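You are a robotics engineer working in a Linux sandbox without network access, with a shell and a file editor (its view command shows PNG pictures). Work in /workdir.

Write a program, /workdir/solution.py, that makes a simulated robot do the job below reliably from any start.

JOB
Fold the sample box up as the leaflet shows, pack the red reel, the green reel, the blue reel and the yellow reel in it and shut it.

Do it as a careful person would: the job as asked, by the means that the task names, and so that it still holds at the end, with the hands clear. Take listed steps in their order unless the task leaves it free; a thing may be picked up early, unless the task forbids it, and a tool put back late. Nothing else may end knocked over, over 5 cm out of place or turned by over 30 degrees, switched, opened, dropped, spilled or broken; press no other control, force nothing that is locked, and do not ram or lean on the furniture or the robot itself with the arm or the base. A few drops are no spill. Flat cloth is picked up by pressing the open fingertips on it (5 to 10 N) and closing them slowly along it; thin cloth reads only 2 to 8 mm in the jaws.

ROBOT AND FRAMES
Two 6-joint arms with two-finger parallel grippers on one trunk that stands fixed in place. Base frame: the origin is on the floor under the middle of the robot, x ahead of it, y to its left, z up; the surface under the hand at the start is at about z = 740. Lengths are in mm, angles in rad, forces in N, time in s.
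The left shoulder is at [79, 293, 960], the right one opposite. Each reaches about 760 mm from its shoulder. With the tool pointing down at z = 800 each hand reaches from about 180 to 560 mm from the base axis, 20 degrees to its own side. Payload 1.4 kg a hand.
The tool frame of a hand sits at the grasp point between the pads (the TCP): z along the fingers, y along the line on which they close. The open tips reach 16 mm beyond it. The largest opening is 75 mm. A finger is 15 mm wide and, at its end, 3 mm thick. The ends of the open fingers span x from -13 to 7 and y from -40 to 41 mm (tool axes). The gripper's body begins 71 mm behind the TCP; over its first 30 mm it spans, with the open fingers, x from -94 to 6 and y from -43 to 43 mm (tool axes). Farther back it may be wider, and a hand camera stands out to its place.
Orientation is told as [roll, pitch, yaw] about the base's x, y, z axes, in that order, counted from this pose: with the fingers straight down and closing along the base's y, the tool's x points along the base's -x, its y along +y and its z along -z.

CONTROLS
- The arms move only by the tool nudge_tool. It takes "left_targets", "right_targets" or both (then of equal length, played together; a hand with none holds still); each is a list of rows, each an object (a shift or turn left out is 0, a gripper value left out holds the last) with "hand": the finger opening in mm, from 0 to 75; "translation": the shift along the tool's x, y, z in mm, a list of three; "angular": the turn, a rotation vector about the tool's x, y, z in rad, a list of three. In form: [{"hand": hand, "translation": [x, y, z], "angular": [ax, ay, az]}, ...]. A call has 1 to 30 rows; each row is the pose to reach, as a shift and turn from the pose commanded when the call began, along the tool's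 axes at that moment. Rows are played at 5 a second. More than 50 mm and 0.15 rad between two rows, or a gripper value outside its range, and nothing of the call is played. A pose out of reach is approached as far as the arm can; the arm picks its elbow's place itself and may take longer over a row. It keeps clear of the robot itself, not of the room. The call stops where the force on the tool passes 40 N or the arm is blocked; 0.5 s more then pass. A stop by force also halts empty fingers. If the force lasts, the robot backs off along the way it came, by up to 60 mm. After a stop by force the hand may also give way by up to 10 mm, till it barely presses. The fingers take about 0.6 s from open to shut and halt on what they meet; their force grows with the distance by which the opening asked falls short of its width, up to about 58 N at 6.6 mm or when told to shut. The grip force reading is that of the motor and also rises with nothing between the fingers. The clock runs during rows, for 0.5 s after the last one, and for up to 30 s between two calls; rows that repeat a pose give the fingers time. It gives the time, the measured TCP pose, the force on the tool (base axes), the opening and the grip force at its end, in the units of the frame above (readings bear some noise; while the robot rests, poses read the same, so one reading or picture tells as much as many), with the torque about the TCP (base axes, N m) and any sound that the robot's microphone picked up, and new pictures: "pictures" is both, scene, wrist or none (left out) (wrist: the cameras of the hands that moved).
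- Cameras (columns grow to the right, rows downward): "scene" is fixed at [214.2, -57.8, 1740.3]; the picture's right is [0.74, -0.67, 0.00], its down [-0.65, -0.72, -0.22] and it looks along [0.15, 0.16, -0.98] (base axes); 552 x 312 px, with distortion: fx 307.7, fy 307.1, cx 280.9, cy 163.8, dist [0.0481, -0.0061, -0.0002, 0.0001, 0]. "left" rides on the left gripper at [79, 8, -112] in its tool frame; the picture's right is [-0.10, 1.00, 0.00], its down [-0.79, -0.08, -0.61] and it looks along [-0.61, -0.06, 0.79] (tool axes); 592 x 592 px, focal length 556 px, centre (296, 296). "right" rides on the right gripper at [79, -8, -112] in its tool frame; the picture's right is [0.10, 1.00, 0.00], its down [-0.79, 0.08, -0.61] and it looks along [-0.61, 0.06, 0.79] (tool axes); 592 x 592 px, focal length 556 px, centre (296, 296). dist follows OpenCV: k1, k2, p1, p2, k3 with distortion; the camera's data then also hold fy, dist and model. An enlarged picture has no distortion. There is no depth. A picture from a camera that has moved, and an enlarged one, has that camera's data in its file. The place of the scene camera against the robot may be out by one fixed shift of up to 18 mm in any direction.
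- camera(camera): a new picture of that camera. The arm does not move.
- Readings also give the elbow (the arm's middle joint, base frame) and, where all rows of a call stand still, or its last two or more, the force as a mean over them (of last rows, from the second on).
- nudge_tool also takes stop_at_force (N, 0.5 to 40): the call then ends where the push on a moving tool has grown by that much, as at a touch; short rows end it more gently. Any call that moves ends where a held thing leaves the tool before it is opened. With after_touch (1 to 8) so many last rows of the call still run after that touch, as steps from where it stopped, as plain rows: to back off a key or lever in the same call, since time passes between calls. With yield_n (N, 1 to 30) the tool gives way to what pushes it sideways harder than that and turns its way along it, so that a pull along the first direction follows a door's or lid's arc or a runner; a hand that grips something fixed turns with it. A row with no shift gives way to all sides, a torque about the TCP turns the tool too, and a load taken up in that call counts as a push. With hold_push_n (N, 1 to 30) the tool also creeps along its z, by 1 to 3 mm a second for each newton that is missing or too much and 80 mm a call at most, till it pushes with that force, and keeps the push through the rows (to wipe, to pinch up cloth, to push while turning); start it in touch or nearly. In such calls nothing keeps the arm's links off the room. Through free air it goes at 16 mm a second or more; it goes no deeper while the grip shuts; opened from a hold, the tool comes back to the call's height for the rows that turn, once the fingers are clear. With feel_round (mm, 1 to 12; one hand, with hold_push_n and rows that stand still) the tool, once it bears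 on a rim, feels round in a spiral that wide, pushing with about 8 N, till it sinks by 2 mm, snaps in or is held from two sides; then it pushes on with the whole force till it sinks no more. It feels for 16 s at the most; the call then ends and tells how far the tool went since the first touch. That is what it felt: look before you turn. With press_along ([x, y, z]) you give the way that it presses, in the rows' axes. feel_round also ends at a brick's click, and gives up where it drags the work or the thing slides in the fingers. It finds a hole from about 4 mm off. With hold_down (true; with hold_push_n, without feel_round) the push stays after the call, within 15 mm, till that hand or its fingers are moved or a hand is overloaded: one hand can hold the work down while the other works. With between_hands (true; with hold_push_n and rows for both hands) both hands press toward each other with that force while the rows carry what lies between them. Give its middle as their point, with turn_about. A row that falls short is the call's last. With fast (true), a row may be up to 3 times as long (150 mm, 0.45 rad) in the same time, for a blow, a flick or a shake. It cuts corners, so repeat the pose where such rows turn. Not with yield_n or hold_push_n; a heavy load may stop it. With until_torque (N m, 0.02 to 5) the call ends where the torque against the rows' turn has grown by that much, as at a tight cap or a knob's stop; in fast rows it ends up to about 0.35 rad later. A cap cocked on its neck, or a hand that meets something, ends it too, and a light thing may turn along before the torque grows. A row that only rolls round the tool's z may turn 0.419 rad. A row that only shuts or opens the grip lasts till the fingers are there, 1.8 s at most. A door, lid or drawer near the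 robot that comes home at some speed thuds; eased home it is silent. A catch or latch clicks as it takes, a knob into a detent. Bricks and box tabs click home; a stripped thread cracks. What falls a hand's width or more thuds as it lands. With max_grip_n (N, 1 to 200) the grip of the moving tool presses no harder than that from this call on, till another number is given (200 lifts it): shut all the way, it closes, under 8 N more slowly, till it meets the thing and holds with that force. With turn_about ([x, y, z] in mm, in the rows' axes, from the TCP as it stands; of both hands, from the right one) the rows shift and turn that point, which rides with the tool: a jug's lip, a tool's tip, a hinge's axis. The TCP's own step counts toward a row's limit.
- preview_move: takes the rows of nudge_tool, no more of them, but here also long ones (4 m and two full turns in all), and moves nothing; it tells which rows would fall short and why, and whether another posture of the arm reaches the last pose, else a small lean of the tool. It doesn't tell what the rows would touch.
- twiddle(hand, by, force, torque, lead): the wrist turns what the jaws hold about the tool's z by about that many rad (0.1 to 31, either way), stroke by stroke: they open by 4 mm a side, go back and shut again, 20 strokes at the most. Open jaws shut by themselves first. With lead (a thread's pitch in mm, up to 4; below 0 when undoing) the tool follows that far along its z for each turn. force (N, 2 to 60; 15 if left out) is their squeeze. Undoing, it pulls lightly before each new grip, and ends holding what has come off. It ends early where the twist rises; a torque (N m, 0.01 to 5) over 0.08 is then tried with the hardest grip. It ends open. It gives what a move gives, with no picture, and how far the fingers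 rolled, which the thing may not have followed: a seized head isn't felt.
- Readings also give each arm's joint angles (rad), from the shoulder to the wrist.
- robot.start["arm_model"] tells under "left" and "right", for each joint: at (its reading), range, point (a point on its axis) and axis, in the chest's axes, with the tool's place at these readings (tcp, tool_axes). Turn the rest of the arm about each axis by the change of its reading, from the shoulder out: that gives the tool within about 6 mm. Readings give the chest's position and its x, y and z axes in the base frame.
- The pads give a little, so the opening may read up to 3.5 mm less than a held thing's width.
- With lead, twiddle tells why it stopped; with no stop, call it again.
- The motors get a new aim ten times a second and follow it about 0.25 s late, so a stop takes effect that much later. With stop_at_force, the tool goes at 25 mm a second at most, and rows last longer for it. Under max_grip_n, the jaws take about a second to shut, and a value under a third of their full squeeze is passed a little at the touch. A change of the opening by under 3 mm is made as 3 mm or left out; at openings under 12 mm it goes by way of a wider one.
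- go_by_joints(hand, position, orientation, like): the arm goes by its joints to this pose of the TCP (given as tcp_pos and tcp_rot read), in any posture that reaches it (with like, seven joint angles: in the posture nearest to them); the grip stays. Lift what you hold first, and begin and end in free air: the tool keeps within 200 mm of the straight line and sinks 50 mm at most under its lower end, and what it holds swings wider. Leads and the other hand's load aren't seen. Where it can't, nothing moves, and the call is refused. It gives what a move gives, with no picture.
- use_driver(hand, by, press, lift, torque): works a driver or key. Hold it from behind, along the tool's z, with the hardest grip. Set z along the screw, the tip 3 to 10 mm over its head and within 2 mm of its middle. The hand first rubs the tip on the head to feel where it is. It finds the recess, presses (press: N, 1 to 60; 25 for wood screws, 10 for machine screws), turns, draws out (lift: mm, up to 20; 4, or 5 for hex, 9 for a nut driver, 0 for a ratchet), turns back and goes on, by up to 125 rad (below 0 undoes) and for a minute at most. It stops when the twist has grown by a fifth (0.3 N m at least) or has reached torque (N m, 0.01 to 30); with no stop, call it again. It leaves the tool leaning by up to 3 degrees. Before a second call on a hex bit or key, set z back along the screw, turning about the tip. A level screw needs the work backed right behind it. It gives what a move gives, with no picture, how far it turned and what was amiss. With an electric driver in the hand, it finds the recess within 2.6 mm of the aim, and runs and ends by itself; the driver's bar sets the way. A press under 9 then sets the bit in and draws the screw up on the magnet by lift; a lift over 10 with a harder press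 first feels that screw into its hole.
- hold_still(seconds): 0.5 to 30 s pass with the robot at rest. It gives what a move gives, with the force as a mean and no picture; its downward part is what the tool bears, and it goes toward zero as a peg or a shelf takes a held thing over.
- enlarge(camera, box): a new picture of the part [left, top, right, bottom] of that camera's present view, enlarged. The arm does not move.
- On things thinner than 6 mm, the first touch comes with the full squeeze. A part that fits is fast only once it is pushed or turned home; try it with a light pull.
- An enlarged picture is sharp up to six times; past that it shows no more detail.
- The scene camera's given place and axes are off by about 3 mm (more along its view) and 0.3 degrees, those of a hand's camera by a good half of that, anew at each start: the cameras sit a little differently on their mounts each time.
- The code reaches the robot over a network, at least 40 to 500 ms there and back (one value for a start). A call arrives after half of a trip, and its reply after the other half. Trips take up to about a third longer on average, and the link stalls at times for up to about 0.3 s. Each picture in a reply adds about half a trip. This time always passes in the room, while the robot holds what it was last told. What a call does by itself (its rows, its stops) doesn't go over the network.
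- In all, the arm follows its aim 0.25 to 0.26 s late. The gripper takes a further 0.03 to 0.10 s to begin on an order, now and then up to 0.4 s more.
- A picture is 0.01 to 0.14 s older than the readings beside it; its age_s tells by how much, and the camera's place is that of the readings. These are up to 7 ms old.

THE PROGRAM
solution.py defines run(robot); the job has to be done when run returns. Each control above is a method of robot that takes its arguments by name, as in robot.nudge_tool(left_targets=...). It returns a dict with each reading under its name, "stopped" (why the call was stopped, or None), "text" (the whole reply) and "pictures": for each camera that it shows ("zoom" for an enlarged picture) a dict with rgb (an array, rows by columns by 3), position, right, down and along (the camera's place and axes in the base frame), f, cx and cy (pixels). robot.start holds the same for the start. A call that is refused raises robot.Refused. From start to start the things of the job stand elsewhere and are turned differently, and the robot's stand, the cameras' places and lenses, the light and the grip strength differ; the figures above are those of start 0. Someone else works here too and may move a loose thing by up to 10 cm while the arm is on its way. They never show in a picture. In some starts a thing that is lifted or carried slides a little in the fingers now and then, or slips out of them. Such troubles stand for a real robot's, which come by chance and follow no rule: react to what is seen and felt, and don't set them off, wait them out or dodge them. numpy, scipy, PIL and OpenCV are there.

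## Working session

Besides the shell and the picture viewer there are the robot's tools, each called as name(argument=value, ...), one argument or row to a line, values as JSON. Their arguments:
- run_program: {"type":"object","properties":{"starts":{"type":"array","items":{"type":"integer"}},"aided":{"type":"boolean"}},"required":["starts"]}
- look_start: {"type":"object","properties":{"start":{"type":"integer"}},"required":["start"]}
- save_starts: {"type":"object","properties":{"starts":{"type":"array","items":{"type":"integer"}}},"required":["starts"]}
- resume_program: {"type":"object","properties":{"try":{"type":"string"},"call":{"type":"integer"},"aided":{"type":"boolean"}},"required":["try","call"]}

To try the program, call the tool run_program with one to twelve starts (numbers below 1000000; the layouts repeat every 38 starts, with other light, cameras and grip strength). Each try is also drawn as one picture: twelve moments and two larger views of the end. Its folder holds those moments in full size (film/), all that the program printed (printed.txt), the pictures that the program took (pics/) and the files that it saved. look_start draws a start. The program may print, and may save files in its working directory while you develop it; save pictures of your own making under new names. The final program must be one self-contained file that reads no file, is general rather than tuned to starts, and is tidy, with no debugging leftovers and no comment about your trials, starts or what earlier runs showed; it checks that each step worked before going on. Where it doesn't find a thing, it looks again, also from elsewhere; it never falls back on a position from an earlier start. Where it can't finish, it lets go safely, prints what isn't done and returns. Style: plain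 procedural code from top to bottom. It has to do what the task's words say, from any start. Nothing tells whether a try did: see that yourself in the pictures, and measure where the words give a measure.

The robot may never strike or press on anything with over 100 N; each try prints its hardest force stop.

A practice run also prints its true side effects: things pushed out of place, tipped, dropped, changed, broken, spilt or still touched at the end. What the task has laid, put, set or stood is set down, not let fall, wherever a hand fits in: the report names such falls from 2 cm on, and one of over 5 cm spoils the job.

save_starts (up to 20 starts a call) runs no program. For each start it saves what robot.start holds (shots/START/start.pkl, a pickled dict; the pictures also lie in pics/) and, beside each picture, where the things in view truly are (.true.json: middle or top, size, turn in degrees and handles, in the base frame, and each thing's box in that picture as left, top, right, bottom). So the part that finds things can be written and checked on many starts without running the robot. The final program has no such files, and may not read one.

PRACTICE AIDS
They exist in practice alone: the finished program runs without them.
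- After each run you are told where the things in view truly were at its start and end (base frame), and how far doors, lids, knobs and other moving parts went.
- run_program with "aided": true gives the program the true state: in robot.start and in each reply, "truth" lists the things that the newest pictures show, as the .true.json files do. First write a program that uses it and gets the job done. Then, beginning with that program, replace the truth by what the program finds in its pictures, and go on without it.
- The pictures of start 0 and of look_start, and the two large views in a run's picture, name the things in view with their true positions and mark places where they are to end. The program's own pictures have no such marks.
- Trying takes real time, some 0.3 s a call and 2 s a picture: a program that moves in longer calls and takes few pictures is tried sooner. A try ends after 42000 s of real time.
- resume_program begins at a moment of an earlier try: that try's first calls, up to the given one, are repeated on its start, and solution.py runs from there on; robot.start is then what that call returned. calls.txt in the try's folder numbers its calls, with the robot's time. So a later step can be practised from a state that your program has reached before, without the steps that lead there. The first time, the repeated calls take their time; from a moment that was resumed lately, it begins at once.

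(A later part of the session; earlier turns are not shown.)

```bash
cd /workdir && cat src/c_steps.py
```

```text
# ---------------------------------------------------------------- holding and moving the box

TIP = (4, 0, 16)
OVERVIEW = (-5, 0, 135, 0)
TRAY = np.array([200, 160])


def on_panel(name, folds, at, fingers, spine, tip=(0, 0, 16), push=(0, 0, 0), jaw=None):
    """A waypoint told in the flat blank's axes and carried along by a folded panel.

    The fingers point along `fingers`, and their straight backs look as nearly as they can along `spine`.
    """
    R, shift = panel_pose(name, {**now.folds, **folds})
    z = np.array(fingers) / np.linalg.norm(fingers)
    y = np.cross(z, spine) / np.linalg.norm(np.cross(z, spine))
    return way(in_box(*(R @ at + shift)), with_box(R @ np.column_stack([np.cross(y, z), y, z])), tip, with_box(R @ push), jaw)


def landing(w, push):
    """Waypoints that touch down gently and then press."""
    return [raised(w, 6), dict(w, rows=3), dict(w, push=-UP * push)]


def hold_down(hand, u, v, push=14, jaw=40, lean=.5):
    """Presses the box on the table with two open fingertips, leaning away from the other hand."""
    w = way(in_box(u, v, 2), with_box(facing(-1.4 * SIDE[hand], lean)), TIP, jaw=jaw)
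    move(**{hand: travel(hand, raised(w, 58), 840)})
    move(step=12, **{hand: landing(w, push)})


def on_side(angle, u, h=14, jaw=0, lean=0):
    """The left hand's fingers on both faces of the left side wall, their tips h above its crease."""
    return on_panel('left side', {'left side': angle}, (u, 81.5 + h, 0), (np.sin(lean), -np.cos(lean), 0), -X, jaw=jaw)


def take_side(u, h=14, lean=0):
    angle = now.folds['left side']
    move(left=travel('left', on_side(angle, u, 75, 30, lean)))
    move(step=15, left=on_side(angle, u, h, 30, lean))
    if not 1 < grip('left', on_side(angle, u, h, 0, lean), 200) < 7:
        raise Trouble('the side wall is not between the fingers')


def let_side_go(u):
    angle = (now.folds['left side'] + 90) / 2
    move(left=[on_side(90, u), on_side(angle, u, 14, 30), on_side(angle, u, 75, 30)])


def shift_box(goal):
    """Slides the box to a place by its left side wall, giving the trays a wide berth."""
    x, y, _ = now.box
    take_side(-20)
    move(step=10, left=on_side(90, -20))
    for now.box in np.array([(x, goal[1], 0) if abs(goal[1]) > abs(y) else (goal[0], y, 0), goal], float):
        move(step=10, settle=2, left=on_side(90, -20))
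    let_side_go(-20)


def slide_blank(hand, goal):
    """Slides and turns the blank under two fingertips that press on a side wall and its back ear."""
    def at(z):
        return way(in_box(74, 105 * SIDE[hand], z), with_box(facing(-SIDE[hand] * np.pi / 2, .25)), TIP, jaw=75)

    start, swing = at(2), goal[2] - now.box[2]
    move(**{hand: travel(hand, at(30), 830)})
    move(step=8, **{hand: landing(start, 16)})
    now.box = np.array(goal, float)
    end = dict(at(2), axes=turn(UP, np.clip(swing / 2, -.07, .07)) @ at(2)['axes'])      # the fingertips slip as they turn
    shift = end['at'] - start['at']
    drag = shift / max(np.linalg.norm(shift), 10) * 6 - UP * 16
    move(step=8, **{hand: [dict(start, push=drag), dict(end, push=drag, rows=12)]})
    work(hand, [end] * 2, most=22, down=16)
    move(**{hand: stay(hand, (0, 0, 0))})
    lift_off(hand)


def find_tray(hand):
    """The middle and the axes of the tray on a hand's side, told from the pair of reels that stands in it."""
    spots = search(hand, *[colour for colour in REELS if REELS[colour][1] == hand])
    park(hand)
    along = np.subtract(*spots) / np.linalg.norm(np.subtract(*spots))
    return np.mean(spots, axis=0), np.array([along, [-along[1], along[0]]])


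def leeway(box):
    """How much room the trays would leave round the box and the fingers at its flat edges."""
    gaps = []
    for name, (_, crease, cuts) in PANELS.items():
        R, shift = panel_pose(name, now.folds)
        points = flat_edges([crease, *cuts])[0] * [1, 1, 0] @ R.T + shift
        points = placed(points[points[:, 2] < 20], box)[:, :2]
        for middle, axes in now.trays:
            gaps.extend((np.abs((points - middle) @ axes.T) - TRAY / 2).max(1) - 10 * lies_flat(name, now.folds) * (name != 'base'))
    return min(gaps, default=np.inf)


def berth(place):
    """Where the box is to lie for a place: as near to the middle line as the trays allow."""
    return max((np.array([place[1], y, 0.0]) for y in range(-66, 67, 3)), key=lambda box: (min(leeway(box), 9), -abs(box[1])))


def is_at(place):
    """Whether the box lies straight at its berth, between the nearest and the farthest x of a place."""
    goal = berth(place)
    (x, _, heading), y = now.box, now.box[1] - goal[1]
    if not place[0] <= x <= place[2] or leeway(now.box) < min(leeway(goal), 9) - 8:
        return False
    if now.folds.get('left side', 0) < 60:
        return abs(y) < 18 and abs(heading) < .1
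    return abs(y) < 15 and abs(y + 250 * heading) < 14 and abs(heading) < .045


def get_ready(hand, place, look, *creases):
    """Surveys the box and brings it to a place (nearest, best and farthest x) unless it is there."""
    for _ in range(6):
        expected = is_at(place)
        views = survey(hand, look, *creases) if expected else survey(hand, OVERVIEW)
        if is_at(place):
            if expected:
                return views
        elif now.folds.get('left side', 0) < 60:
            slide_blank(hand, berth(place))
        else:
            park(*{hand} - {'left'})
            shift_box(berth(place))
            park(*{'left'} - {hand})
    raise Trouble('the box does not stay in its place')


MIDDLE = (325, 350, 378)


def lay_out():
    """Finds the blank and the trays, slides the blank to the middle and calibrates the arms on it."""
    park(*HANDS)
    locate()
    now.first_x = now.first_x or now.box[0]
    calibrate(2)
    now.trays = [find_tray(hand) for hand in HANDS]
    hand = 'left' if now.box[2] > 0 else 'right'
    get_ready(hand, MIDDLE, OVERVIEW)
    park(hand)
    calibrate(4)


# ---------------------------------------------------------------- side walls, wings and tuck

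def flap(name, hand, hinge, inward, length, heading, leans, rolls=(-.15, -.48)):
    """A flap and how a hand gets at it: a point of its crease, the way in from there, and the leans to break and to fold it."""
    inward = np.array([*inward, 0.0])
    return SimpleNamespace(name=name, hand=hand, hinge=np.array([*hinge, CARD]), inward=inward, length=length, rolls=rolls,
                           axes=[facing(heading, lean) for lean in leans], sense=np.sign(facing(heading)[:, 1] @ inward))


def astride(f, finger, across, z, roll, gap, push=0, jaw=None, rows=None):
    """The open hand astride a crease, with its inner (1) or outer (-1) fingertip or their middle (0)
    so far inside the crease and over the card, rolled inwards."""
    return way(in_box(*(f.hinge + f.inward * across + UP * z)), with_box(turn(np.cross(UP, f.inward), roll) @ f.axes[0]),
               (4, finger * f.sense * (gap / 2 + 1.5), 16), -UP * push, gap if jaw is None else jaw, rows)


def break_crease(f):
    """One fingertip holds the blank down while the other takes the flap by its edge and lifts it."""
    hand, out, push = f.hand, -f.length - 8, 27
    move(options=dict(max_grip_n=15), **{hand: astride(f, -1, out, 10, -.05, 74)})
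    move(step=6, **{hand: [astride(f, -1, out, -CARD - .5, -.05, 74), astride(f, -1, out, -CARD, -.05, 74, 3),
                           astride(f, 0, out + 38.5, -1.4, -.026, 74, 14)]})
    now.arms[hand].goal['jaw'] = 0
    move(**{hand: astride(f, 0, out + 42, -1.4, -.026, 74, push, 0, 4)})
    inside, ways = opening(hand) + 1.5 - f.length, []
    for angle in np.radians(np.arange(0, 51, 2.5)):
        y, z = inside + f.length * np.cos(angle), f.length * np.sin(angle) - 1.4
        roll = np.arctan2(z, y) + .01
        ways.append(astride(f, 1, inside, 0, roll, np.hypot(y, z) - 1.5, push, 0, 1))
    move(**{hand: ways})
    gap = now.arms[hand].goal['jaw'] = opening(hand)
    move(**{hand: [astride(f, 1, inside, 0, roll, gap, rows=3), astride(f, 1, inside, 8, roll, 75), astride(f, 0, -10, 60, 0, 74)]})
    now.folds[f.name] = 22


def sweep(f, upto):
    """The outer finger's pad takes the raised flap by its edge and carries it over, then its tip presses it down."""
    hand, holder, start, gap = f.hand, OTHER[f.hand], now.folds[f.name], 32

    def pad(across, z, roll):
        axes = with_box(turn(np.cross(UP, f.inward), roll) @ f.axes[1])
        return way(in_box(*(f.hinge + f.inward * across + UP * (z - CARD / 2))), axes, (4, -f.sense * gap / 2, 16), jaw=gap)

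    def on_arc(degrees):
        a, roll = np.radians(degrees), np.interp(degrees, [70, 135], f.rolls)
        out, normal = np.array([-np.cos(a), np.sin(a)]), np.array([np.sin(a), np.cos(a)])
        depth = np.interp(degrees, [50, 85], [min(f.length * np.sin(np.radians(start)) - 4, 12), 11])
        along = out if a > np.pi / 2 + roll else np.array([np.sin(roll), np.cos(roll)])
        return pad(*(out * f.length - normal * CARD / 2 - along * depth), roll)

    first, inward = on_arc(start), with_box(f.inward)
    outside = dict(first, at=first['at'] - inward * 9)
    move(step=12, **{hand: [raised(outside, 40), outside, first, dict(first, push=inward * 2)]})
    work(hand, [on_arc(a) for a in np.arange(start + 3, 70, 6)], holder, 8, least=inward * 2)
    work(hand, [on_arc(a) for a in np.r_[np.arange(max(start + 3, 72), upto, 6), upto, upto]], holder, 8)
    ease_off(hand, [on_arc(a) for a in np.arange(upto, 55, -8)] + [pad(-f.length * .6, f.length + 25, f.rolls[0])], holder)
    now.folds[f.name] = .59 * upto - 6


def raise_flap(f, place, look, hold, uptos, least):
    """Breaks a flap's crease and folds it so far over that it springs back to no less than an angle."""
    hand, other = f.hand, OTHER[f.hand]
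    for _ in range(8):
        get_ready(hand, place, look, f.name)
        if now.folds[f.name] >= least:
            return park(hand)
        move(**{hand: travel(hand, astride(f, 0, -10, 70, 0, 74), 840)})
        if now.folds[f.name] < 13:
            break_crease(f)
        else:
            hold_down(other, *hold)
            sweep(f, uptos[int(now.folds[f.name] > 40)])
            lift_off(other)
            park(other)
    raise Trouble(f'the {f.name} does not stay up')


def raise_side(hand):
    s = SIDE[hand]
    f = flap(hand + ' side', hand, (22, 81.5 * s), (0, -s), 46.6, 0, (.2, .2))
    raise_flap(f, MIDDLE, (-20, 55 * s, 135, 0), (12, -42 * s), (160, 166), 82)


def raise_tuck():
    f = flap('tuck', 'left', (250.7, 40), (-1, 0), 39.5, -np.pi / 2, (.65, .65), (-.1, -.1))
    raise_flap(f, (228, 255, 262), (225, 50, 110, -np.pi / 2), (150, -50, 14, 40, .7), (105, 115), 48)


def raise_wing(hand):
    s = SIDE[hand]
    f = flap(hand + ' wing', hand, (190, 76.9 * s), (0, -s), 39, 0, (.45, .2))
    raise_flap(f, (230, 260, 285), (160, 80 * s, 90, 0), (175, -38 * s), (170, 178), 87)


# ---------------------------------------------------------------- the ears

def ear(hand, end):
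    """The name of an ear; end is -1 in front and 1 behind."""
    return f"{hand} {'front' if end < 0 else 'back'} ear"


def break_ear(hand, end):
    """Pinches an ear and turns it about its crease."""
    s, name = SIDE[hand], ear(hand, end)
    upto, radius = (66, 46) if end < 0 else (60, 41)

    def at(angle, jaw, h=26):
        return on_panel(name, {name: angle}, (end * (68.2 + radius), s * (81.5 + h), 0), (0, -s, 0), -X, jaw=jaw)

    first = now.folds[name]
    while upto > 45 and not in_reach(hand, at(upto, 0)):
        upto -= 2
    move(**{hand: travel(hand, at(first, 36, 75))})
    move(step=15, **{hand: at(first, 36)})
    grip(hand, at(first, 0), 16)
    move(**{hand: [at(a, 0) for a in np.linspace(first, upto, int((upto - first) / 6))]})
    rest = upto * .53
    move(**{hand: [at(a, 0) for a in np.linspace(upto, rest + 15, 6)] + [at(rest + 5, 30), at(rest, 30, 80)]})
    now.folds[name] = upto * .47


def squeeze_ear(hand, end):
    """One finger backs the side wall while the other sweeps the ear round towards it."""
    s, name, radius = SIDE[hand], ear(hand, end), 38
    edge, farthest = (7, 30) if end > 0 else (-19, 20)

    def at(angle, force=0, h=26, clear=0):
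        a = np.radians(angle)
        inner = np.sin(a) * min(radius, farthest / max(np.cos(a), .1)) - np.interp(angle, [50, 90, 120], [10, 0, -1.5])
        gap = max(inner + 2 + clear, 15 if angle < 90 else 0)
        beyond = min(radius * np.cos(a), farthest) + 1.5 * np.sin(a)
        point = end * (68.2 + beyond), s * (81.5 + h), inner + np.interp(angle, [90, 130], [0, 4])
        push = force * np.array([-end * np.sin(a) ** .5, 0, max(0, np.cos(a))])
        return on_panel(hand + ' side', {}, point, (0, -s, 0), -X, (edge, -s * gap / 2, 16), push, gap)

    start = now.folds[name] - 18
    move(**{hand: travel(hand, at(start, 0, 75, 10))})
    move(step=15, **{hand: [at(start, 0, 26, 10)] + [at(a, 1.3, 26, np.interp(a, [110, 135], [10, 0])) for a in np.linspace(start, 165, 20)]})
    grip(hand, at(175), 12)
    move(**{hand: [at(a) for a in np.linspace(168, 78, 24)] + [at(75, 0, 80, 6)]})
    now.folds[name] = 94


def fold_ears(hand):
    s, other = SIDE[hand], OTHER[hand]
    for attempt in range(4):
        get_ready(hand, MIDDLE, (-45, 55 * s, 160, 0), hand + ' side', ear(hand, -1), ear(hand, 1))
        ends = [end for end in (-1, 1) if now.folds[ear(hand, end)] < 80]
        if not ends or attempt == 3:
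            break
        park(hand)
        hold_down(other, -5, -42 * s, 12)
        for end in ends:
            if now.folds[ear(hand, end)] < 18:
                break_ear(hand, end)
            squeeze_ear(hand, end)
        lift_off(other)
        park(other)
    park(hand)
    if ends:
        raise Trouble(f'the {ear(hand, ends[0])} does not stay in')
```

```bash
cd /workdir && cat src/c_z_front.py src/c_zy_reels.py src/c_zz_lid.py src/d_job.py
```

```text
# ---------------------------------------------------------------- the front wall

AHEAD = (381, 387, 397)


def swung(w, pitch, shift, push, twist):
    """A waypoint carried along with the box, which is tipped nose down about its front crease and shifted."""
    R, centre = turn(with_box(Y), -np.radians(pitch)), in_box(-71.6, 0, 0)
    return way(centre + R @ (w['at'] - centre) + with_box(X) * shift, R @ w['axes'], w['tip'], with_box(push), w['jaw'],
               twist=with_box(-Y) * twist)


def break_front():
    """Takes the box by a side wall and tips it on to its nose, so that the table bends the front wall up."""
    def side(angle, h=12, jaw=0, lean=-.25):
        return on_side(angle, -48, h, jaw, lean)

    def tipped(degrees, load=1):
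        shift = max(nearest, np.interp(degrees, [5, 30, 56], [345, 395, 445])) - now.box[0]
        down, twist = np.interp(degrees, [0, 15, 30], [6, 6, 4]), np.interp(degrees, [0, 10, 25], [100, 500, 300])
        return swung(side(84), degrees, shift, load * np.array([1.5 * (15 < degrees < 56), 0, -down]), load * twist)

    nearest = np.clip(now.first_x - 20, AHEAD[1], 435)       # the front wall has to be over the table, as it was at first
    take_side(-48, 12, -.25)
    move(step=10, left=[side(84), tipped(0, 0)])
    move(left=[tipped(a) for a in np.linspace(0, 68, 24)])
    move(left=[tipped(a, np.interp(a, [34, 68], [0, .8])) for a in np.linspace(68, 0, 18)])
    now.box = berth(AHEAD)
    move(step=10, left=[side(84), side(84, jaw=30), side(84, 75, 30, 0)])


def course(keys, step):
    """Rows of numbers a step apart along the line through the key rows, measured by their first two columns."""
    keys = np.array(keys, float)
    length = np.r_[0, np.linalg.norm(np.diff(keys[:, :2], axis=0), axis=1).cumsum()]
    return np.column_stack([np.interp(np.linspace(0, length[-1], int(length[-1] / step) + 2), length, column) for column in keys.T])


def roll_front():
    """While the left hand holds the box, the right one stands the front wall up and wipes the inner wall over."""
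    def pad(u, z, jaw=40, roll=.1):
        axes = turn(Y, roll) @ facing(np.pi / 2, np.interp(u, [-154, -84], [.3, .68]))
        return way(in_box(u, -46, z), with_box(axes), (4, jaw / 2, 16), jaw=jaw)

    def behind(angle, back=0, up=0):
        depth, roll, a = np.interp(angle, [45, 90], [13, 24]), np.interp(angle, [50, 90], [-.1, .1]), np.radians(angle)
        return pad(-73 - 102 * np.cos(a) - depth * np.tan(roll) - back, 1.4 + 102 * np.sin(a) - depth + up, 40, roll)

    rest = now.folds['front']
    wipe = [(-72, 80, 40), (-62, 79, 40), (-53, 73, 40), (-47, 63, 40), (-44, 53, 40), (-43, 44, 25), (-43, 38, 15)]
    take_side(10)
    move(step=10, left=[dict(on_side(92, 10), push=-UP * push) for push in (5, 16)])
    move(step=12, options=dict(max_grip_n=200), right=travel('right', behind(rest, 9, 50)) + [behind(rest, 9), behind(rest)])
    work('right', [behind(angle) for angle in np.linspace(rest + 3, 90, 12)], 'left', 6)
    work('right', [pad(*row) for row in course(wipe, 3.5)], 'left')
    move(right=stay('right', -UP * 6), left=stay('left', -UP * 10))
    now.folds['left side'] = 88
    let_side_go(10)


def lock_front():
    """The left hand's far fingertip takes the inner wall over and turns it down, and a rolling pinch sets its tabs in their slots."""
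    def pinch(angle, roll=.12, clear=0, up=0, push=0, shut=False):
        a = np.radians(angle)
        u, z = -66 + 35 * np.cos(a) + 1.5 * np.sin(a), 51.5 - 35 * np.sin(a) + 1.5 * np.cos(a)
        jaw = (u + 73.5) * np.cos(roll) + (50 - z) * np.sin(roll) + clear
        axes = with_box(turn(Y, roll) @ facing(-np.pi / 2, .55))
        return way(in_box(u, 42, z + up), axes, (6, jaw / 2, 16), -UP * push, 0 if shut else jaw)

    move(step=12, options=dict(max_grip_n=25), left=travel('left', pinch(22, 0, 16, 40), 860) + [pinch(22, 0, 16)])
    move(left=[pinch(a, .05, 12, push=np.interp(a, [22, 30], [0, 4])) for a in (26, 30, 34)], right=stay('right', -UP * 2))
    lift_off('right', 60)
    park('right')
    for a in np.arange(38, 84, 6):
        move(left=pinch(a, .12, np.interp(a, [34, 52], [12, 0]), push=4))
    grip('left', pinch(90, push=4), 25)
    for roll in .2, .28, .36:
        move(left=dict(pinch(90, roll, up=-(roll - .12) * 12, push=7, shut=True), rows=3))
    move(left=[pinch(90, .12, shut=True), pinch(90, 0, 25), pinch(90, 0, 25, 70)])


def press_top():
    """Presses the rolled top of the front wall level."""
    def top(z, push=0):
        return way(in_box(-68, 0, z), with_box(facing(0, .05)), (0, 0, 16), -UP * push, 60)

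    move(left=travel('left', top(70), 850))
    move(step=6, left=[top(52), top(52, 20), top(52, 20)])
    move(left=[top(52), top(80)])


LOCKED = {'front': 90, 'top': 88, 'inner': 92, 'left side': 90, 'right side': 90, 'left front ear': 90, 'right front ear': 90}


def close_front():
    for _ in range(3):
        if 'click' in now.sounds:
            break
        get_ready('left', (325, 376, 397) if now.folds.get('front', 0) < 15 else AHEAD, (-100, 30, 150, 0), 'left side', 'front')
        if now.folds['front'] < 15:
            break_front()
            now.folds['front'] = 30
        else:
            roll_front()
            lock_front()
    if 'click' not in now.sounds:
        raise Trouble('the tabs have not clicked')
    now.folds.update(LOCKED)
    survey('left', OVERVIEW)
    press_top()



# ---------------------------------------------------------------- the reels

REEL_WIDTH, REEL_TOP = 54, 23
# Reel: its hue, the hand on its side and its place in the box.
REELS = {'red': (0, 'left', (37, 31)), 'green': (135, 'left', (-15, 31)),
         'blue': (222, 'right', (37, -31)), 'yellow': (46, 'right', (-15, -31))}


def spot_reels(view):
    """Where a hand's camera sees reels: each is found by its dark hole and named by the hue round that."""
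    eye, axes = pose = camera_pose(view)
    middle, steps = eye + axes[:, 2] * (TABLE + REEL_TOP - eye[2]) / axes[2, 2], np.arange(-280, 280, .8)
    grid = np.stack(np.meshgrid(middle[0] + steps, middle[1] + steps, TABLE + REEL_TOP), -1)[:, :, 0]
    rgb = cv2.GaussianBlur(np.float32(view['rgb']), (0, 0), .8) * past_fingers(view)[..., None]
    plan = sample(rgb, project(view, pose, grid))
    ring = np.abs(np.hypot(*np.mgrid[-12:13, -12:13]) - 11) < .7
    bright = plan.max(2)
    holes = cv2.erode(bright, np.uint8(ring), borderValue=0) > 1.7 * cv2.blur(bright, (5, 5)) + 12
    found = {}
    for column, row in cv2.connectedComponentsWithStats(np.uint8(holes))[3][1:]:
        around = np.median(cv2.getRectSubPix(plan, ring.shape, (column, row))[ring], axis=0)
        hue, saturation, _ = cv2.cvtColor(np.float32([[around]]) / 255, cv2.COLOR_RGB2HSV)[0, 0]
        for colour, (own, _, _) in REELS.items():
            if saturation > .15 and abs((hue - own + 180) % 360 - 180) < (12 if own < 90 else 30):
                found[colour] = grid[0, 0, :2] + .8 * np.array([column, row])
    return found


def at_reel(spot, heading, up=0, back=0, jaw=None, push=0):
    """The fingers on both sides of a reel, leaning so that they take up least room, and away from the robot when near it."""
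    axes = turn(Y, np.clip((255 - spot[0]) / 120, 0, .15)) @ facing(heading, .35)
    return way([*spot[:2], TABLE + 9 + up], axes, (0, 0, 16 + back), -UP * push, jaw)


def search(hand, *colours):
    """Looks for reels on a hand's side of the table and in the box, and tells where they are."""
    found = {}
    for x, y in (370, 300), (270, 300), (450, 400), (450, 200), (300, 420), (300, 180), (520, 300), (330, 40), (450, 40):
        look_at(hand, [x, SIDE[hand] * y, TABLE], 200)
        found.update(spot_reels(shoot(hand)))
        if found.keys() >= set(colours):
            return [found[colour] for colour in colours]
    raise Trouble(f'the {" or ".join(colours)} reel is not to be seen')


def platform_gap(w):
    """How far the open gripper and its camera stay from the platform that the arms stand on."""
    edges = np.array([[(7, 41, 16), (7, 64, -60)], [(-8, 41, 16), (-80, 64, -60)], [(-80, 64, -60), (-94, 64, -75)],
                      [(7, 64, -60), (7, 72, -100)], [(86, 45, -108), (100, 20, -125)], [(86, 45, -108), (7, 20, -100)]])
    points = np.linspace(edges[:, 0], edges[:, 1], 12).reshape(-1, 3)
    x, _, z = ((np.r_[points, points * [1, -1, 1]] - w['tip']) @ w['axes'].T + w['at']).T
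    return np.maximum(x - 164, z - 856).min()


def heading_for(hand, spot, attempt):
    """A heading at which the hand can take a reel; another one at each attempt."""
    reach, gaps = spot - now.arms[hand].points[0][:2], {}
    for roll in 0, .7, -.7, 1.2, -1.2, 1.5, -1.5, 1.8, -1.8:
        heading = np.arctan2(reach[1], reach[0]) - SIDE[hand] * roll
        ways = [at_reel(spot, heading, *offset) for offset in ((0, 0), (22, 0), (0, 75), (90, 0))]
        if all(in_reach(hand, w) for w in ways):
            gaps[heading] = min(12, *map(platform_gap, ways))
    if not gaps:
        raise Trouble(f'a reel at {spot.round()} is out of reach')
    best = [heading for heading, gap in gaps.items() if gap > max(gaps.values()) - 3]
    return best[attempt % len(best)]


def pick(hand, colour, spot, attempt):
    """Looks at a reel from close by until it is under the fingers and takes it; tells whether it is held."""
    for _ in range(4):
        heading = heading_for(hand, spot, attempt)
        move(settle=2, **{hand: travel(hand, at_reel(spot, heading, 0, 75, 75), 835)})
        last, spot = spot, spot_reels(shoot(hand)).get(colour)
        if spot is None:
            spot, = search(hand, colour)
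        elif np.linalg.norm(spot - last) < 12:
            move(step=15, **{hand: [at_reel(spot, heading, 22), at_reel(spot, heading)]})
            width = grip(hand, at_reel(spot, heading), 25)
            if abs(width - REEL_WIDTH + 1) < 5:
                move(step=15, **{hand: at_reel(spot, heading, 70)})
                return opening(hand) > REEL_WIDTH - 6
            move(**{hand: [at_reel(spot, heading, jaw=75), at_reel(spot, heading, 70)]})
            break
    return False


def put(hand, u, v):
    """Lowers the held reel where there is room, slides it to its place and lets go."""
    heading, start = now.box[2], in_box(u - 12, v, 0)
    move(**{hand: travel(hand, at_reel(start, heading, 65), 835)})
    move(step=8, **{hand: [at_reel(start, heading, 1), at_reel(in_box(u, v, 0), heading, 0), at_reel(in_box(u, v, 0), heading, -1, push=1)]})
    jaw = now.arms[hand].goal['jaw'] = opening(hand) + 7
    move(step=12, **{hand: [dict(at_reel(in_box(u, v, 0), heading, jaw=jaw), rows=3), at_reel(in_box(u, v, 0), heading, 70)]})


def pack(colour):
    _, hand, place = REELS[colour]
    for attempt in range(6):
        spot = spot_reels(get_ready(hand, (345, 371, 385), OVERVIEW)[0]).get(colour)
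        if spot is not None and np.linalg.norm(spot - in_box(*place, 0)[:2]) < 11:
            return park(hand)
        if pick(hand, colour, search(hand, colour)[0] if spot is None else spot, attempt):
            put(hand, *place)
    raise Trouble(f'the {colour} reel is not in its place')


# ---------------------------------------------------------------- the lid

LID_LOOK = (20, 48, 220, -1.15, .4)
AJAR = {'back': 87, 'lid': 75}                               # hides whatever the lid may hide once it has been brought over


def break_back():
    """Takes the lid by a wing and stands it up once, while the other hand holds the box down."""
    def wing(back, jaw=0, h=26):
        R, shift = panel_pose('left wing', {**now.folds, 'back': back})
        return way(in_box(*(R @ [175, 76.9 + h, 0] + shift)), with_box(facing(0, np.interp(back, [0, 85], [.2, 1.1]))), (-2, 0, 4), jaw=jaw)

    start = now.folds['back']
    park('left')
    hold_down('right', -10, -24, 20, 24, .7)
    move(left=travel('left', wing(start, 40, 66), 815))
    move(step=12, left=wing(start, 40))
    grip('left', wing(start), 8)
    work('left', [wing(angle) for angle in np.arange(start + 4, 89, 4)], 'right', 5)
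    ease_off('left', [wing(angle) for angle in np.arange(84, 38, -4)], 'right')
    move(left=[wing(38, 30), wing(38, 30, 85)])
    lift_off('right')
    park('right')
    now.folds['back'] = 36


def raise_lid():
    now.folds['lid'] = 0
    for _ in range(3):
        survey('left', LID_LOOK, 'back')
        if now.folds['back'] > 22:
            return park('left')
        get_ready('left', (345, 358, 364), OVERVIEW)
        break_back()
    raise Trouble('the lid does not stay up')


def behind_lid(back, lid, clear=0, up=0):
    """The left hand's far pad behind the lid's far end."""
    R, shift = panel_pose('lid', {'back': back, 'lid': lid})
    angle = back + lid
    down = R @ [-20, 0, 0] if angle > 90 else np.array([0, 0, -np.interp(angle, [45, 80], [14, 20])])
    axes = with_box(facing(np.interp(angle, [30, 60], [-1.45, -np.pi / 2]), np.interp(angle, [30, 80], [.95, .65])))
    return way(in_box(*(R @ [250.7, 30, -CARD / 2] + shift + down + [clear, 0, up])), axes, (4, 31, 16), jaw=62)


def over_corner(lid, tuck, up=0, inside=35):
    """The left hand's far fingertip on the lid, so far from its end, and the near one on the tuck."""
    folds = {'back': 90, 'lid': lid, 'tuck': tuck}
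    far, near = (R @ [250.7 + along, 34, -CARD / 2] + shift
                 for along, (R, shift) in ((-inside, panel_pose('lid', folds)), (25, panel_pose('tuck', folds))))
    du, _, dz = far - near - UP * up
    jaw = np.hypot(du, dz)
    return way(in_box(*near) + UP * up, with_box(turn(Y, -np.arctan2(dz, du)) @ facing(-np.pi / 2, .7)), (4, -jaw / 2, 16), jaw=jaw)


def on_lid(lid, up=0):
    """The left hand's far fingertip on the lid, with the near one clear of the front wall."""
    R, shift = panel_pose('lid', {'back': 90, 'lid': lid})
    axes = with_box(turn(Y, .12) @ facing(-np.pi / 2, .65))
    return way(in_box(*(R @ [250.7 - 35, 34, -CARD / 2] + shift + UP * up)), axes, (4, 33, 16), jaw=66)


def stop(u, v=-8, z=36):
    """The right hand's shut fingers beside the box, leaning away from its middle."""
    roll = np.clip(u / 150, -.5, .42) * np.interp(v, [-110, -30], [.6, 1])
    return way(in_box(u, v, z), with_box(turn(Y, roll) @ facing(np.pi / 2, .75)), (4, np.sign(u) * 3, 16), jaw=0)


def push_lid(ways, most, backed=False):
    """Takes the left hand through waypoints; where the right one backs the box, they follow as far as that one gives way."""
    for w in ways:
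        paths = dict(left=dict(w, push=needed_push('left', most)))
        if backed:
            paths['right'] = dict(stop(73), push=needed_push('right', most))
            paths['left']['at'] = w['at'] - with_box(X) * np.clip(lag('right') @ with_box(X), -8, 0)
        move(**paths)
        if np.linalg.norm(lag('left')) > 24:
            raise Trouble('the lid has caught on something')


def swing_lid():
    """The left hand brings the lid over, while the right one keeps the box from sliding."""
    back, lid = now.folds['back'], now.folds['lid']
    path = [behind_lid(min(90, angle - lid), max(lid, angle - 90)) for angle in np.arange(back + lid + 3, 155, 3)]
    early = max(0, len(path) - 8)
    grip('right', now.arms['right'].goal, 15)
    if early:
        move(step=12, right=travel('right', stop(-83, z=70), 850) + [stop(-83), stop(-75)])
    move(step=15, left=travel('left', behind_lid(back, lid, 14, 40), 930) + [behind_lid(back, lid, 14), behind_lid(back, lid)])
    now.folds.update(AJAR)
    push_lid(path[:early], 4)
    move(right=[stop(-80, -12), stop(-83, -60, 45), stop(-80, -110, 70)] if early else travel('right', stop(0, -130, 90), 850))
    push_lid(path[early:], 4)


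def tuck_in():
    """The right hand backs the box while the left one turns the tuck in and takes it down behind the inner wall."""
    move(step=20, right=[stop(90, -110, 70), stop(90, z=45)])
    move(step=5, right=[stop(81), stop(73)])
    rest = min(now.folds['tuck'], 70)
    push_lid([over_corner(66, rest, 7, inside) for inside in (22, 27, 31, 35)], 4)
    push_lid([over_corner(66, angle) for angle in [*np.linspace(rest, 114, 9), 114, 114]], 10, True)
    push_lid([over_corner(angle, 110) for angle in (68, 70, 72, 74, 76, 76)], 10, True)
    move(left=[over_corner(76, 75, 4), on_lid(77)], right=dict(stop(73), rows=4))
    move(right=[stop(88), stop(90, -110, 70)])
    park('right')


def press_lid(start, push):
    """Presses the lid down flush and lets it go slowly."""
    push_lid([on_lid(angle) for angle in [*np.arange(start + 2, 90, 2), 90, 90]], 10)
    move(left=[dict(on_lid(90), push=now.arms['left'].goal['push'] - UP * push, rows=3), dict(on_lid(90), rows=6)])
    move(step=3, left=on_lid(90, 20))
    lift_off('left', 50)


def read_lid(views, creases):
    """Sets the back wall and the lid to the state that fits the pictures best: open if reels show, else held by the tuck."""
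    if max(len(spot_reels(view)) for view in views) > 1:
        tuck, states = {}, [dict(back=back, lid=lid) for back in range(24, 60, 3) for lid in range(0, 50, 2)]
    else:
        tuck, states = dict(tuck=90), [dict(back=87, lid=lid) for lid in range(73, 98, 2)]
    names = [name for name in PANELS if hangs_on(name, creases)]
    scores = np.array([support(views, names, {**state, **tuck}, ('tuck', 'right wing')) for state in states])
    if scores.max() < np.median(scores) + 6:
        return False
    now.folds.update(states[scores.argmax()])
    return True


def shut_lid():
    for attempt in range(6):
        if now.folds['lid'] < 15:
            get_ready('left', (364, 371, 379), OVERVIEW)
        else:
            survey('left', LID_LOOK, 'back', 'lid', read=read_lid)
        park('left')
        angle = now.folds['back'] + now.folds['lid']
        if angle > 176:
            return
        if angle < 166:
            swing_lid()
            tuck_in()
            press_lid(77, 0)
        else:
            move(step=10, left=travel('left', on_lid(angle - 90, 25), 860) + [on_lid(angle - 90)])
            now.folds.update(AJAR)
            press_lid(angle - 90, 2 * attempt)
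        park('left')
    raise Trouble('the lid does not stay shut')


# ---------------------------------------------------------------- the job

JOB = [('lay the blank ready', lay_out),
       ('fold the left side up', raise_side, 'left'),
       ('fold the right side up', raise_side, 'right'),
       ('fold the left ears in', fold_ears, 'left'),
       ('fold the right ears in', fold_ears, 'right'),
       ('roll the front wall over', close_front),
       ('fold the tuck up', raise_tuck),
       ('fold the left wing up', raise_wing, 'left'),
       ('fold the right wing up', raise_wing, 'right'),
       ('crease the back wall', raise_lid),
       *[(f'pack the {colour} reel', pack, colour) for colour in REELS],
       ('shut the lid', shut_lid)]


def attempt(what, step, *arguments):
    """Does a step, letting go and starting it over after any trouble; tells whether it is done."""
    for _ in range(3):
        try:
            step(*arguments)
            return True
        except Trouble as trouble:
            print(f'Trying to {what}: {trouble}.')
        try:
            let_go()
        except Trouble as trouble:
            print(f'Letting go: {trouble}.')
    return False


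def run(robot):
    set_up(robot)
    for done, task in enumerate(JOB):
        if not attempt(*task):
            print('Not done:', ', '.join(what for what, *_ in JOB[done:]) + '.')
            return
    print('The box is folded, packed and shut.')
```

```bash
cd /workdir && cat src/y_aid.py; cat src/e0.py src/e2.py src/e5.py; ls dev; ls runs | tail -20
```

```text
# ================================================================ development aids
import pickle, os, time
np.set_printoptions(precision=2, suppress=True, linewidth=190)
NAMES = {'inner wall': 'inner', 'wall top': 'top', 'front wall': 'front', 'back wall': 'back', 'left lid wing': 'left wing', 'right lid wing': 'right wing', 'lid flap': 'tuck'}
_call = call
now.count = 0; now.truth = []; now.shots = []
MOCK = bool(os.environ.get('MOCK'))
import builtins
def print(*a, **k):
    if MOCK or not QUIET or str(a[0]).startswith(('Trying', 'Not done', 'The box', 'Letting')): builtins.print(*a, **k)
    if not MOCK:
        with open('log.txt', 'a') as f: builtins.print(*a, file=f, **k)
QUIET = False
def call(control, **a):
    r = _call(control, **a); now.count += 1
    if r.get('truth'): now.truth = list({**{t['name']: t for t in now.truth}, **{t['name']: t for t in r['truth']}}.values())
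    odd = [l for l in r['text'].split('\n') if not l.startswith(('left_', 'right_', 'chest', 't:', 'left joints', 'right joints')) and l.strip()]
    if odd and control == 'nudge_tool': print('   TEXT', now.count, odd)
    return r
def note(*a):
    if not MOCK: print('  .', *a)
def true_box():
    if MOCK and now.box is not None: return now.box
    for t in now.truth:
        if t['name'] == 'sample box': return np.array([t['centre'][0], t['centre'][1], np.radians((t['yaw'] + 180) % 180 - 90)])
    return now.box
def true_folds():
    out = {}
    for t in now.truth:
        if 'now' in t and t['name'].startswith('sample box '):
            n = t['name'][11:]; out['tuck' if 'tuck' in n else NAMES.get(n, n)] = t['now']
    return out
def scene(): call('camera', camera='scene')
def zoom(u=0, v=0, size=200):
    c = call('camera', camera='scene')['pictures']['scene']; d = (in_box(u, v, 20) - c['position']) @ np.column_stack([c['right'], c['down'], c['along']])
    x, y = c['f'] * d[:2] / d[2] + [c['cx'], c['cy']]; k = size * c['f'] / d[2]
    return call('enlarge', camera='scene', box=[int(max(0, x - k * 1.3)), int(max(0, y - k * .75)), int(x + k * 1.3), int(y + k * .75)])['pictures']['zoom']
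def state(tag, *hands, look=True):
    if MOCK: return
    if look: scene()
    s = f'{tag} #{now.count}'
    for h in hands:
        w = now.arms[h].goal; p, R = tool_pose(h)
        s += f" {h[0]} e{(turn(UP, now.box[2]).T @ (p + R @ w['tip'] - w['at'])).round().astype(int).tolist()} F{np.round(now.reply[h + '_force']).astype(int).tolist()} o{opening(h)} g{now.reply[h + '_grasp_force']:.0f}".replace(', ', ',')
    b = [t for t in now.truth if t['name'] == 'sample box']
    if b: s += f" | {b[0]['centre'][0]:.0f},{b[0]['centre'][1]:.0f},{b[0]['centre'][2]:.0f} y{b[0]['yaw'] + 90:.0f} t{b[0]['tilt']}"
    seen = vars(now).setdefault('shown', {}); new = {n: a for n, a in true_folds().items() if abs(a - seen.get(n, 0)) > 1.5}; seen.update(new)
    s += ' ' + ' '.join((''.join(w[0] for w in n.split()) if ' ' in n else n) + f'={a:.0f}' for n, a in sorted(new.items()))
    print(s)
def save(name):
    if MOCK: return
    pickle.dump({k: v for k, v in vars(now).items() if k not in ('robot', 'shots')}, open(f'ck{now.count}.pkl', 'wb'))
def restore(robot, path):
    vars(now).update(pickle.load(open(path if '/' in path else f'/workdir/ck/{path}.pkl', 'rb'))); now.robot = robot
    if MOCK: robot.adopt(now)
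    elif abs(robot.start['t'] - now.reply['t']) > .8: print('RESUME MISMATCH', robot.start['t'], now.reply['t'])
short = lambda n: ''.join(w[0] for w in n.split()) if ' ' in n else n
def wrap(name, after=None, before=None):
    f = globals()[name]
    def g(*a, **k):
        if before: before(*a, **k)
        r = f(*a, **k)
        if after: after(r, *a, **k)
        return r
    globals()[name] = g
def boxerr():
    e = (now.box - true_box()) * [1, 1, 57.3]; return f"{now.box[0]:.0f},{now.box[1]:.0f},{now.box[2] * 57.3:.0f} err {e[0]:.1f},{e[1]:.1f},{e[2]:.1f}"
def after_survey(r, hand, look, *creases, **k):
    t = true_folds(); print(f'  see #{now.count}', hand[0], boxerr(), ' '.join(f"{short(n)}={now.folds[n]:.0f}({t.get(n, np.nan):.0f})" for n in creases), len(r))
    pickle.dump(dict(views=[{k: x for k, x in v.items() if k != 'maps'} for v in r], creases=creases, folds=now.before, true=t, box=true_box(), after=(now.box, dict(now.folds))), open(f'survey{now.count}.pkl', 'wb'))
    for n in creases:
        if CHEAT and n in t and abs(now.folds[n] - t[n]) > 5: print('  WRONG', n); now.folds[n] = t[n]
CHEAT = False
def before_step(what, *a):
    now.step = [j[0] for j in JOB].index(what); print(f'== {now.step} {what} #{now.count}'); save('')
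def resume(robot, path, first=None, last=99):
    restore(robot, path)
    for task in JOB[now.step if first is None else first:last + 1]:
        if not attempt(*task): return print('FAILED')
wrap('attempt', before=before_step)
if not MOCK:
    wrap('survey', after_survey, lambda *a, **k: vars(now).update(before=dict(now.folds), truth=[]))
    wrap('locate', lambda r: print('  locate', boxerr()))
    wrap('place_box', lambda r, *a: r or print('  no fit', now.count))
    wrap('read_creases', lambda r, v, n: r or print('  no angle', n, now.count))
    wrap('read_lid', lambda r, v, n: r or print('  no lid', now.count))
    wrap('match_outline', lambda r, *a: r or print('  no match', now.count))
    wrap('find_tray', lambda r, h: print('  tray', r[0].round(), [t['centre'][:2] for t in now.truth if 'tray' in t['name']]))
    wrap('fit_errors', lambda r, *a: setattr(now, 'misses', r))
    wrap('calibrate', lambda r, h: print('  cal', len(now.misses), round(max(now.misses), 2), boxerr()))
else:
    import sys
    def match_outline(*a): return True
    def fit_errors(*a): return [0]
    def locate(): now.box = true_box()
    study = lambda hand: shoot(hand); read_lid = lambda v, c: now.folds.update(back=87, lid=92) or True; read_creases = lambda v, c: [now.folds.setdefault(n, 0) for n in c] or True
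    def place_box(view, *a):
        if os.environ.get('OFF'):
            e = np.array(eval(os.environ['OFF'])); p = vars(now).get('place')
            if p and is_at(p): now.box = np.array([p[1 + int(e[0])], berth(p)[1] + e[1] * 13, e[2] * .041])
        view['box'] = now.box
        return True
    wrap('get_ready', before=lambda h, p, *a: setattr(now, 'place', p))
    wrap('lock_front', lambda r: setattr(now, 'sounds', 'click'))
    now.put = {}
    wrap('put', lambda r, hand, u, v: now.put.update({c: (u, v) for c in REELS if REELS[c][2] == (u, v)}))

_leaning = leaning
def leaning(arm, w, q, lo, hi):
    r = _leaning(arm, w, q, lo, hi); p, R = true_pose(arm, r[0]); a = np.linalg.norm(vector(R @ w['axes'].T))
    if a > .03 and vars(now).get('leant') != now.count: now.leant = now.count; print('   lean', now.count, round(a, 2), r[1], w['at'].round(), r[0])
    return r

def room(hand, w):
    arm = now.arms[hand]; p = w['at'] - w['axes'] @ w['tip']; q = posture(hand, p, w['axes']); q, miss = inverse(arm, p, w['axes'], q)
    r = np.minimum(q - arm.limits[:, 0], arm.limits[:, 1] - q)
    return f'{r.min():5.2f}j{r.argmin()}' if miss < 1 else '  far  '
if MOCK:
    lag = lambda hand: np.zeros(3)
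    needed_push = lambda hand, most: np.zeros(3)
    if os.environ.get('NOPUSH'): STIFFNESS = STIFFNESS * 1000

def tab(tag, *hands):
    if MOCK: return
    f = {}
    for c in ('scene', 'right', 'left'):
        call('camera', camera=c); f.update(true_folds())
        if c == 'scene': state(tag, *hands, look=False)
        if {'front', 'top', 'inner'} <= set(f): break
    if {'front', 'top', 'inner'} <= set(f):
        R, s = panel_pose('inner', f); print('      f/t/i', f['front'], f['top'], f['inner'], 'tab', (R @ [-173.9, 0, 0] + s)[[0, 2]].round(1))
    else: print(f)

RECT = {'base': (-71.6, 71.5, -81.5, 81.5), 'front': (-119.7, -71.6, -81.8, 81.8), 'top': (-126.4, -119.7, -78.2, 78.2), 'inner': (-171, -126.4, -77, 77),
        'back': (71.5, 119.6, -80.8, 80.8), 'lid': (119.6, 250.7, -76.9, 76.9), 'tuck': (250.7, 290.2, -65, 65), 'left side': (-68.2, 68.2, 81.5, 128.1),
        'left front ear': (-127, -68.2, 84, 126.4), 'left back ear': (68.2, 122.6, 84, 126.4), 'left wing': (150, 235, 76.9, 115.8)}
RECT.update({n.replace('left', 'right'): (a, b, -d, -c) for n, (a, b, c, d) in RECT.items() if 'left' in n})
def hull_points(o):
    t = np.linspace(0, 1, 39)[:, None]; out = []
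    for s in 1, -1:
        a = np.array([[7, o / 2, 16], [7, o / 2 + 3, 16], [-8, o / 2 + 3, 16], [-8, o / 2, 16]]); b = np.array([[7, o / 2, -60], [7, o / 2 + 27, -60], [-80, o / 2 + 27, -60], [-80, o / 2, -60]])
        for i in range(4):
            for k in np.linspace(0, 1, 7)[:-1]:
                out.append(((a[i] * (1 - k) + a[(i + 1) % 4] * k) * (1 - t) + (b[i] * (1 - k) + b[(i + 1) % 4] * k) * t) * [1, s, 1])
    g = lambda x, y, z: np.stack(np.meshgrid(x, y, z), -1).reshape(-1, 3)
    w = max(o / 2 + 27, 43)
    out += [g(np.linspace(-94, 7, 18), np.linspace(-w, w, 18), [-62, -75]), g([-60, -30, 7], np.linspace(-65, 65, 20), [-80, -100]), g(np.linspace(60, 100, 8), np.linspace(-30, 30, 10), [-105, -125])]
    return np.concatenate(out)
def clearance(p, R, o, folds, limit=12):
    P = (hull_points(o) @ R.T + p - in_box(0, 0, 0)) @ turn(UP, now.box[2]); H = hull_points(o); out = {}
    for n, (a, b, c, d) in RECT.items():
        Q, s = panel_pose(n, folds); L = (P - s) @ Q
        e = np.abs(L - [(a + b) / 2, (c + d) / 2, 0]) - [(b - a) / 2, (d - c) / 2, 1.4]
        dist = np.linalg.norm(e.clip(0), axis=1) + e.max(1).clip(max=0)
        if dist.min() < limit: out[n] = f'{dist.min():.0f}@{H[dist.argmin()].round().astype(int).tolist()}'.replace(' ', '')
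    if P[:, 2].min() < limit: out['table'] = f'{P[:, 2].min():.0f}'
    return out
def clear_way(w, folds, o=None, limit=12): return clearance(w['at'] - w['axes'] @ w['tip'], w['axes'], w['jaw'] if o is None else o, {**now.folds, **folds}, limit)

_shoot = shoot
def shoot(hand):
    v = _shoot(hand)
    if not MOCK:
        now.shots.append(dict(view=v, arms=pickle.loads(pickle.dumps(now.arms)), box=now.box, folds=dict(now.folds), truth=now.truth, first_x=now.first_x, count=now.count, caller=[f.name for f in __import__('traceback').extract_stack()[-8:]]))
        pickle.dump(now.shots.pop(), open(f'view{now.count}.pkl', 'wb'))
    return v
if MOCK:
    def spot_reels(view):
        r = [np.array(t['centre'][:2]) for f in ('scene', 'left', 'right') for t in __import__('json').load(open(f"/workdir/shots/{__import__('sys').argv[1]}/pics/000_{f}.true.json"))['things'] if t['name'] == 'reel']
        r = sorted({tuple(p) for p in r}, key=lambda p: -p[1])
        return {c: in_box(*now.put[c], 0)[:2] if c in now.put else np.array(p) for c, p in zip(REELS, r)}
    _grip = grip
    def grip(hand, w, force):
        o = _grip(hand, w, force)
        if w['tip'][2] == 16 and abs(w['at'][2] - 749) < .1: o = now.reply[hand + '_opening'] = now.arms[hand].goal['jaw'] = 53
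        return o
def restore_view(robot, path):
    v = pickle.load(open(path, 'rb')); now.robot, now.reply = robot, robot.start
    now.arms, now.box, now.folds, now.count, now.truth, now.first_x = v['arms'], v['box'], v['folds'], v['count'], v['truth'], v.get('first_x') or v['box'][0]
    if MOCK: robot.adopt(now)
def trace(*hands, cams=('scene',), every=1):
    """state after each move"""
    global move
    plain = vars(trace).setdefault('plain', move)
    def traced(**k):
        try: plain(**k)
        finally:
            trace.n += 1
            if not MOCK and trace.n % every == 0:
                for c in cams: call('camera', camera=c)
                state('   ', *hands, look=False)
    trace.n = 0; move = traced if hands else plain
def after(robot, run, n):
    """resumes right after the survey that ended at call n"""
    restore_view(robot, f'/workdir/runs/{run}/view{n}.pkl'); s = pickle.load(open(f'/workdir/runs/{run}/survey{n}.pkl', 'rb'))
    now.box, now.folds = s.get('after', (np.mean([v['box'] for v in s['views']], axis=0), {**now.folds, **{c: s['true'][c] for c in s['creases']}}))
if not MOCK:
    for n, hs in (('break_crease', ()), ('sweep', ()), ('break_ear', ()), ('break_front', ()), ('roll_front', ('right',)), ('lock_front', ()), ('push_lid', ('left', 'right')), ('swing_lid', ())):
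        wrap(n, lambda r, *a, n=n, hs=hs: state('    ' + n, *hs))
CHEAT = True
QUIET = True
def run(robot):
    after(robot, '111_start1', 284)
    trace('right', 'left', cams=('scene',), every=2)
    roll_front()
    if not MOCK: zoom(-40, 0, 90); call('camera', camera='left')
    trace('left', cams=('scene', 'left'), every=1)
    lock_front()
CHEAT = True
def look(b, l):
    if MOCK: now.folds.update(back=b, lid=l)
    try: survey('left', LID_LOOK, 'back', 'lid', read=read_lid)
    except Trouble as t:
        print(t); f = true_folds(); now.folds.update(back=f.get('back', b), lid=f.get('lid', l)); now.box = true_box() + [3, -6, 0]
    park('left')
def run(robot):
    after(robot, '107_start3', 732)
    global push_lid
    plain = push_lid
    def push_lid(ways, most, backed=False):
        for i, w in enumerate(ways):
            plain([w], most, backed)
            if not MOCK and (i == len(ways) - 1 or now.show and i % 4 == 0):
                now.truth = []
                for c in 'scene', 'left', 'right': call('camera', camera=c)
                state(f'{i}', 'left', 'right', look=False)
    now.show = False
    look(34, 0)
    swing_lid(); let_go(); state('sprung')
    look(48, 30); now.show = True
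    try:
        swing_lid(); tuck_in(); let_go(); state('tucked')
        look(87, 80)
        a = now.folds['back'] + now.folds['lid']
        if a < 160: swing_lid(); tuck_in(); a = 167
        else: move(step=10, left=travel('left', on_lid(a - 90, 25), 860) + [on_lid(a - 90)])
        now.folds.update(AJAR); press_lid(a - 90, 0)
    except Trouble as t:
        print(t); state('x', 'left', 'right'); let_go()
    park('left'); state('end'); look(87, 93)
a_arm_v2.py
aid.py
b_eye_v1.py
cal0.pkl
cal1.pkl
e1.py
e10.py
e11.py
e12.py
e13.py
e14.py
e15.py
e2.py
e3.py
e4.py
e5.py
e6.py
e7.py
e8.py
e9.py
evalsurvey.py
fit2.py
fitpairs.py
kin.py
lid_fork.py
lidfit.py
lidfit2.py
links.py
load.py
mock.py
mot.py
mot2.py
reangle.py
recal.py
refit.py
resid.py
resid2.py
resurvey.py
sheet.py
src_old9
steps.py
t1.py
t10.py
t11.py
t12.py
t13.py
t14.py
t2.py
t3.py
t4.py
t5.py
t6.py
t7.py
t8.py
t9.py
tv.py
v3
vis.py
099_start3
100_start3
101_start3
102_start3
103_start3
104_start3
105_start3
106_start3
107_start3
108_start3
109_start3
110_start3
111_start1
111_start12
111_start14
111_start7
112_start1
113_start1
113_start12
113_start4
```

```bash
cd /workdir && grep -n "" runs/113_start4/log.txt | sed -n '/== 14/,$p' | cut -c1-220 | head -70; nproc; free -g
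```

```text
88:== 14 shut the lid #742
89:  see #746 l 361,3,0 err 7.7,-2.8,0.5  2 heard: click, click
90:  see #757 l 372,4,1 err 6.5,-3.2,0.6  2 heard: click, click
91:    push_lid #796 l e[-2,0,0] F[4,0,0] o62.2 g1 r e[-1,-1,-3] F[-1,-1,2] o0.6 g0 | 364,8,741 y1 t0 back=52 lbe=92 lw=90 lid=39 rbe=93
92:    push_lid #806 l e[0,1,1] F[0,1,1] o62.2 g0 r e[1,0,2] F[-1,2,-1] o0.6 g0 | 363,8,741 y2 t0 lid=62
93:    swing_lid #807 | 363,8,741 y2 t0 
94:    push_lid #814 l e[0,0,1] F[-4,0,1] o54.9 g0 r e[-2,-2,-5] F[5,0,-2] o0.6 g0 | 361,9,741 y3 t0 back=90 lid=64
95:    push_lid #826 l e[-3,1,-1] F[-6,3,2] o35.8 g2 r e[5,0,1] F[4,0,0] o0.3 g0 | 368,8,741 y2 t0 back=85 lbe=89 lid=73 rbe=89 tuck=107
96:    push_lid #833 l e[0,0,-1] F[-5,2,4] o38.9 g2 r e[4,-2,1] F[9,-1,0] o0.3 g0 | 368,6,741 y1 t0 back=87 lid=81 tuck=111
97:    push_lid #845 l e[2,0,4] F[-1,4,10] o66.4 g0 r e[0,-2,-1] F[3,0,0] o75.0 g0 | 365,6,741 y1 t0 back=90 lid=86 tuck=26
98:  see #853 l 373,3,0 err 8.1,-2.6,-0.7 back=57(50) lid=40(50) 2 heard: click, click
99:  WRONG back
100:  WRONG lid
101:    push_lid #870 l e[12,0,8] F[0,1,0] o61.9 g1 r e[-3,-2,-3] F[-2,-2,1] o0.0 g0 | 365,6,743 y1 t1 back=50 lid=59 rw=91 tuck=44
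102:Trying to shut the lid: the lid has caught on something.
103:  see #886 l 362,-1,3 err 7.4,-2.9,-0.7 back=57(52) lid=46(52) 2 heard: click, click
104:  WRONG lid
105:    push_lid #900 l e[11,0,6] F[6,0,2] o61.9 g0 r e[-1,-1,-2] F[-2,-1,2] o0.0 g45 | 354,3,741 y5 t0 back=52 lbe=93 rbe=94
106:Trying to shut the lid: the lid has caught on something.
107:  see #916 l 350,-6,7 err 8.4,-2.7,-1.8 back=54(52) lid=48(52) 2 heard: click, click
108:    push_lid #932 l e[11,0,6] F[6,0,1] o61.9 g1 r e[-2,0,-3] F[-2,-2,2] o0.0 g0 | 342,-3,742 y9 t0 rw=90
109:Trying to shut the lid: the lid has caught on something.
110:Not done: shut the lid.
2
               total        used        free      shared  buff/cache   available
Mem:               3           0           3           0           0           3
Swap:              0           0           0
```

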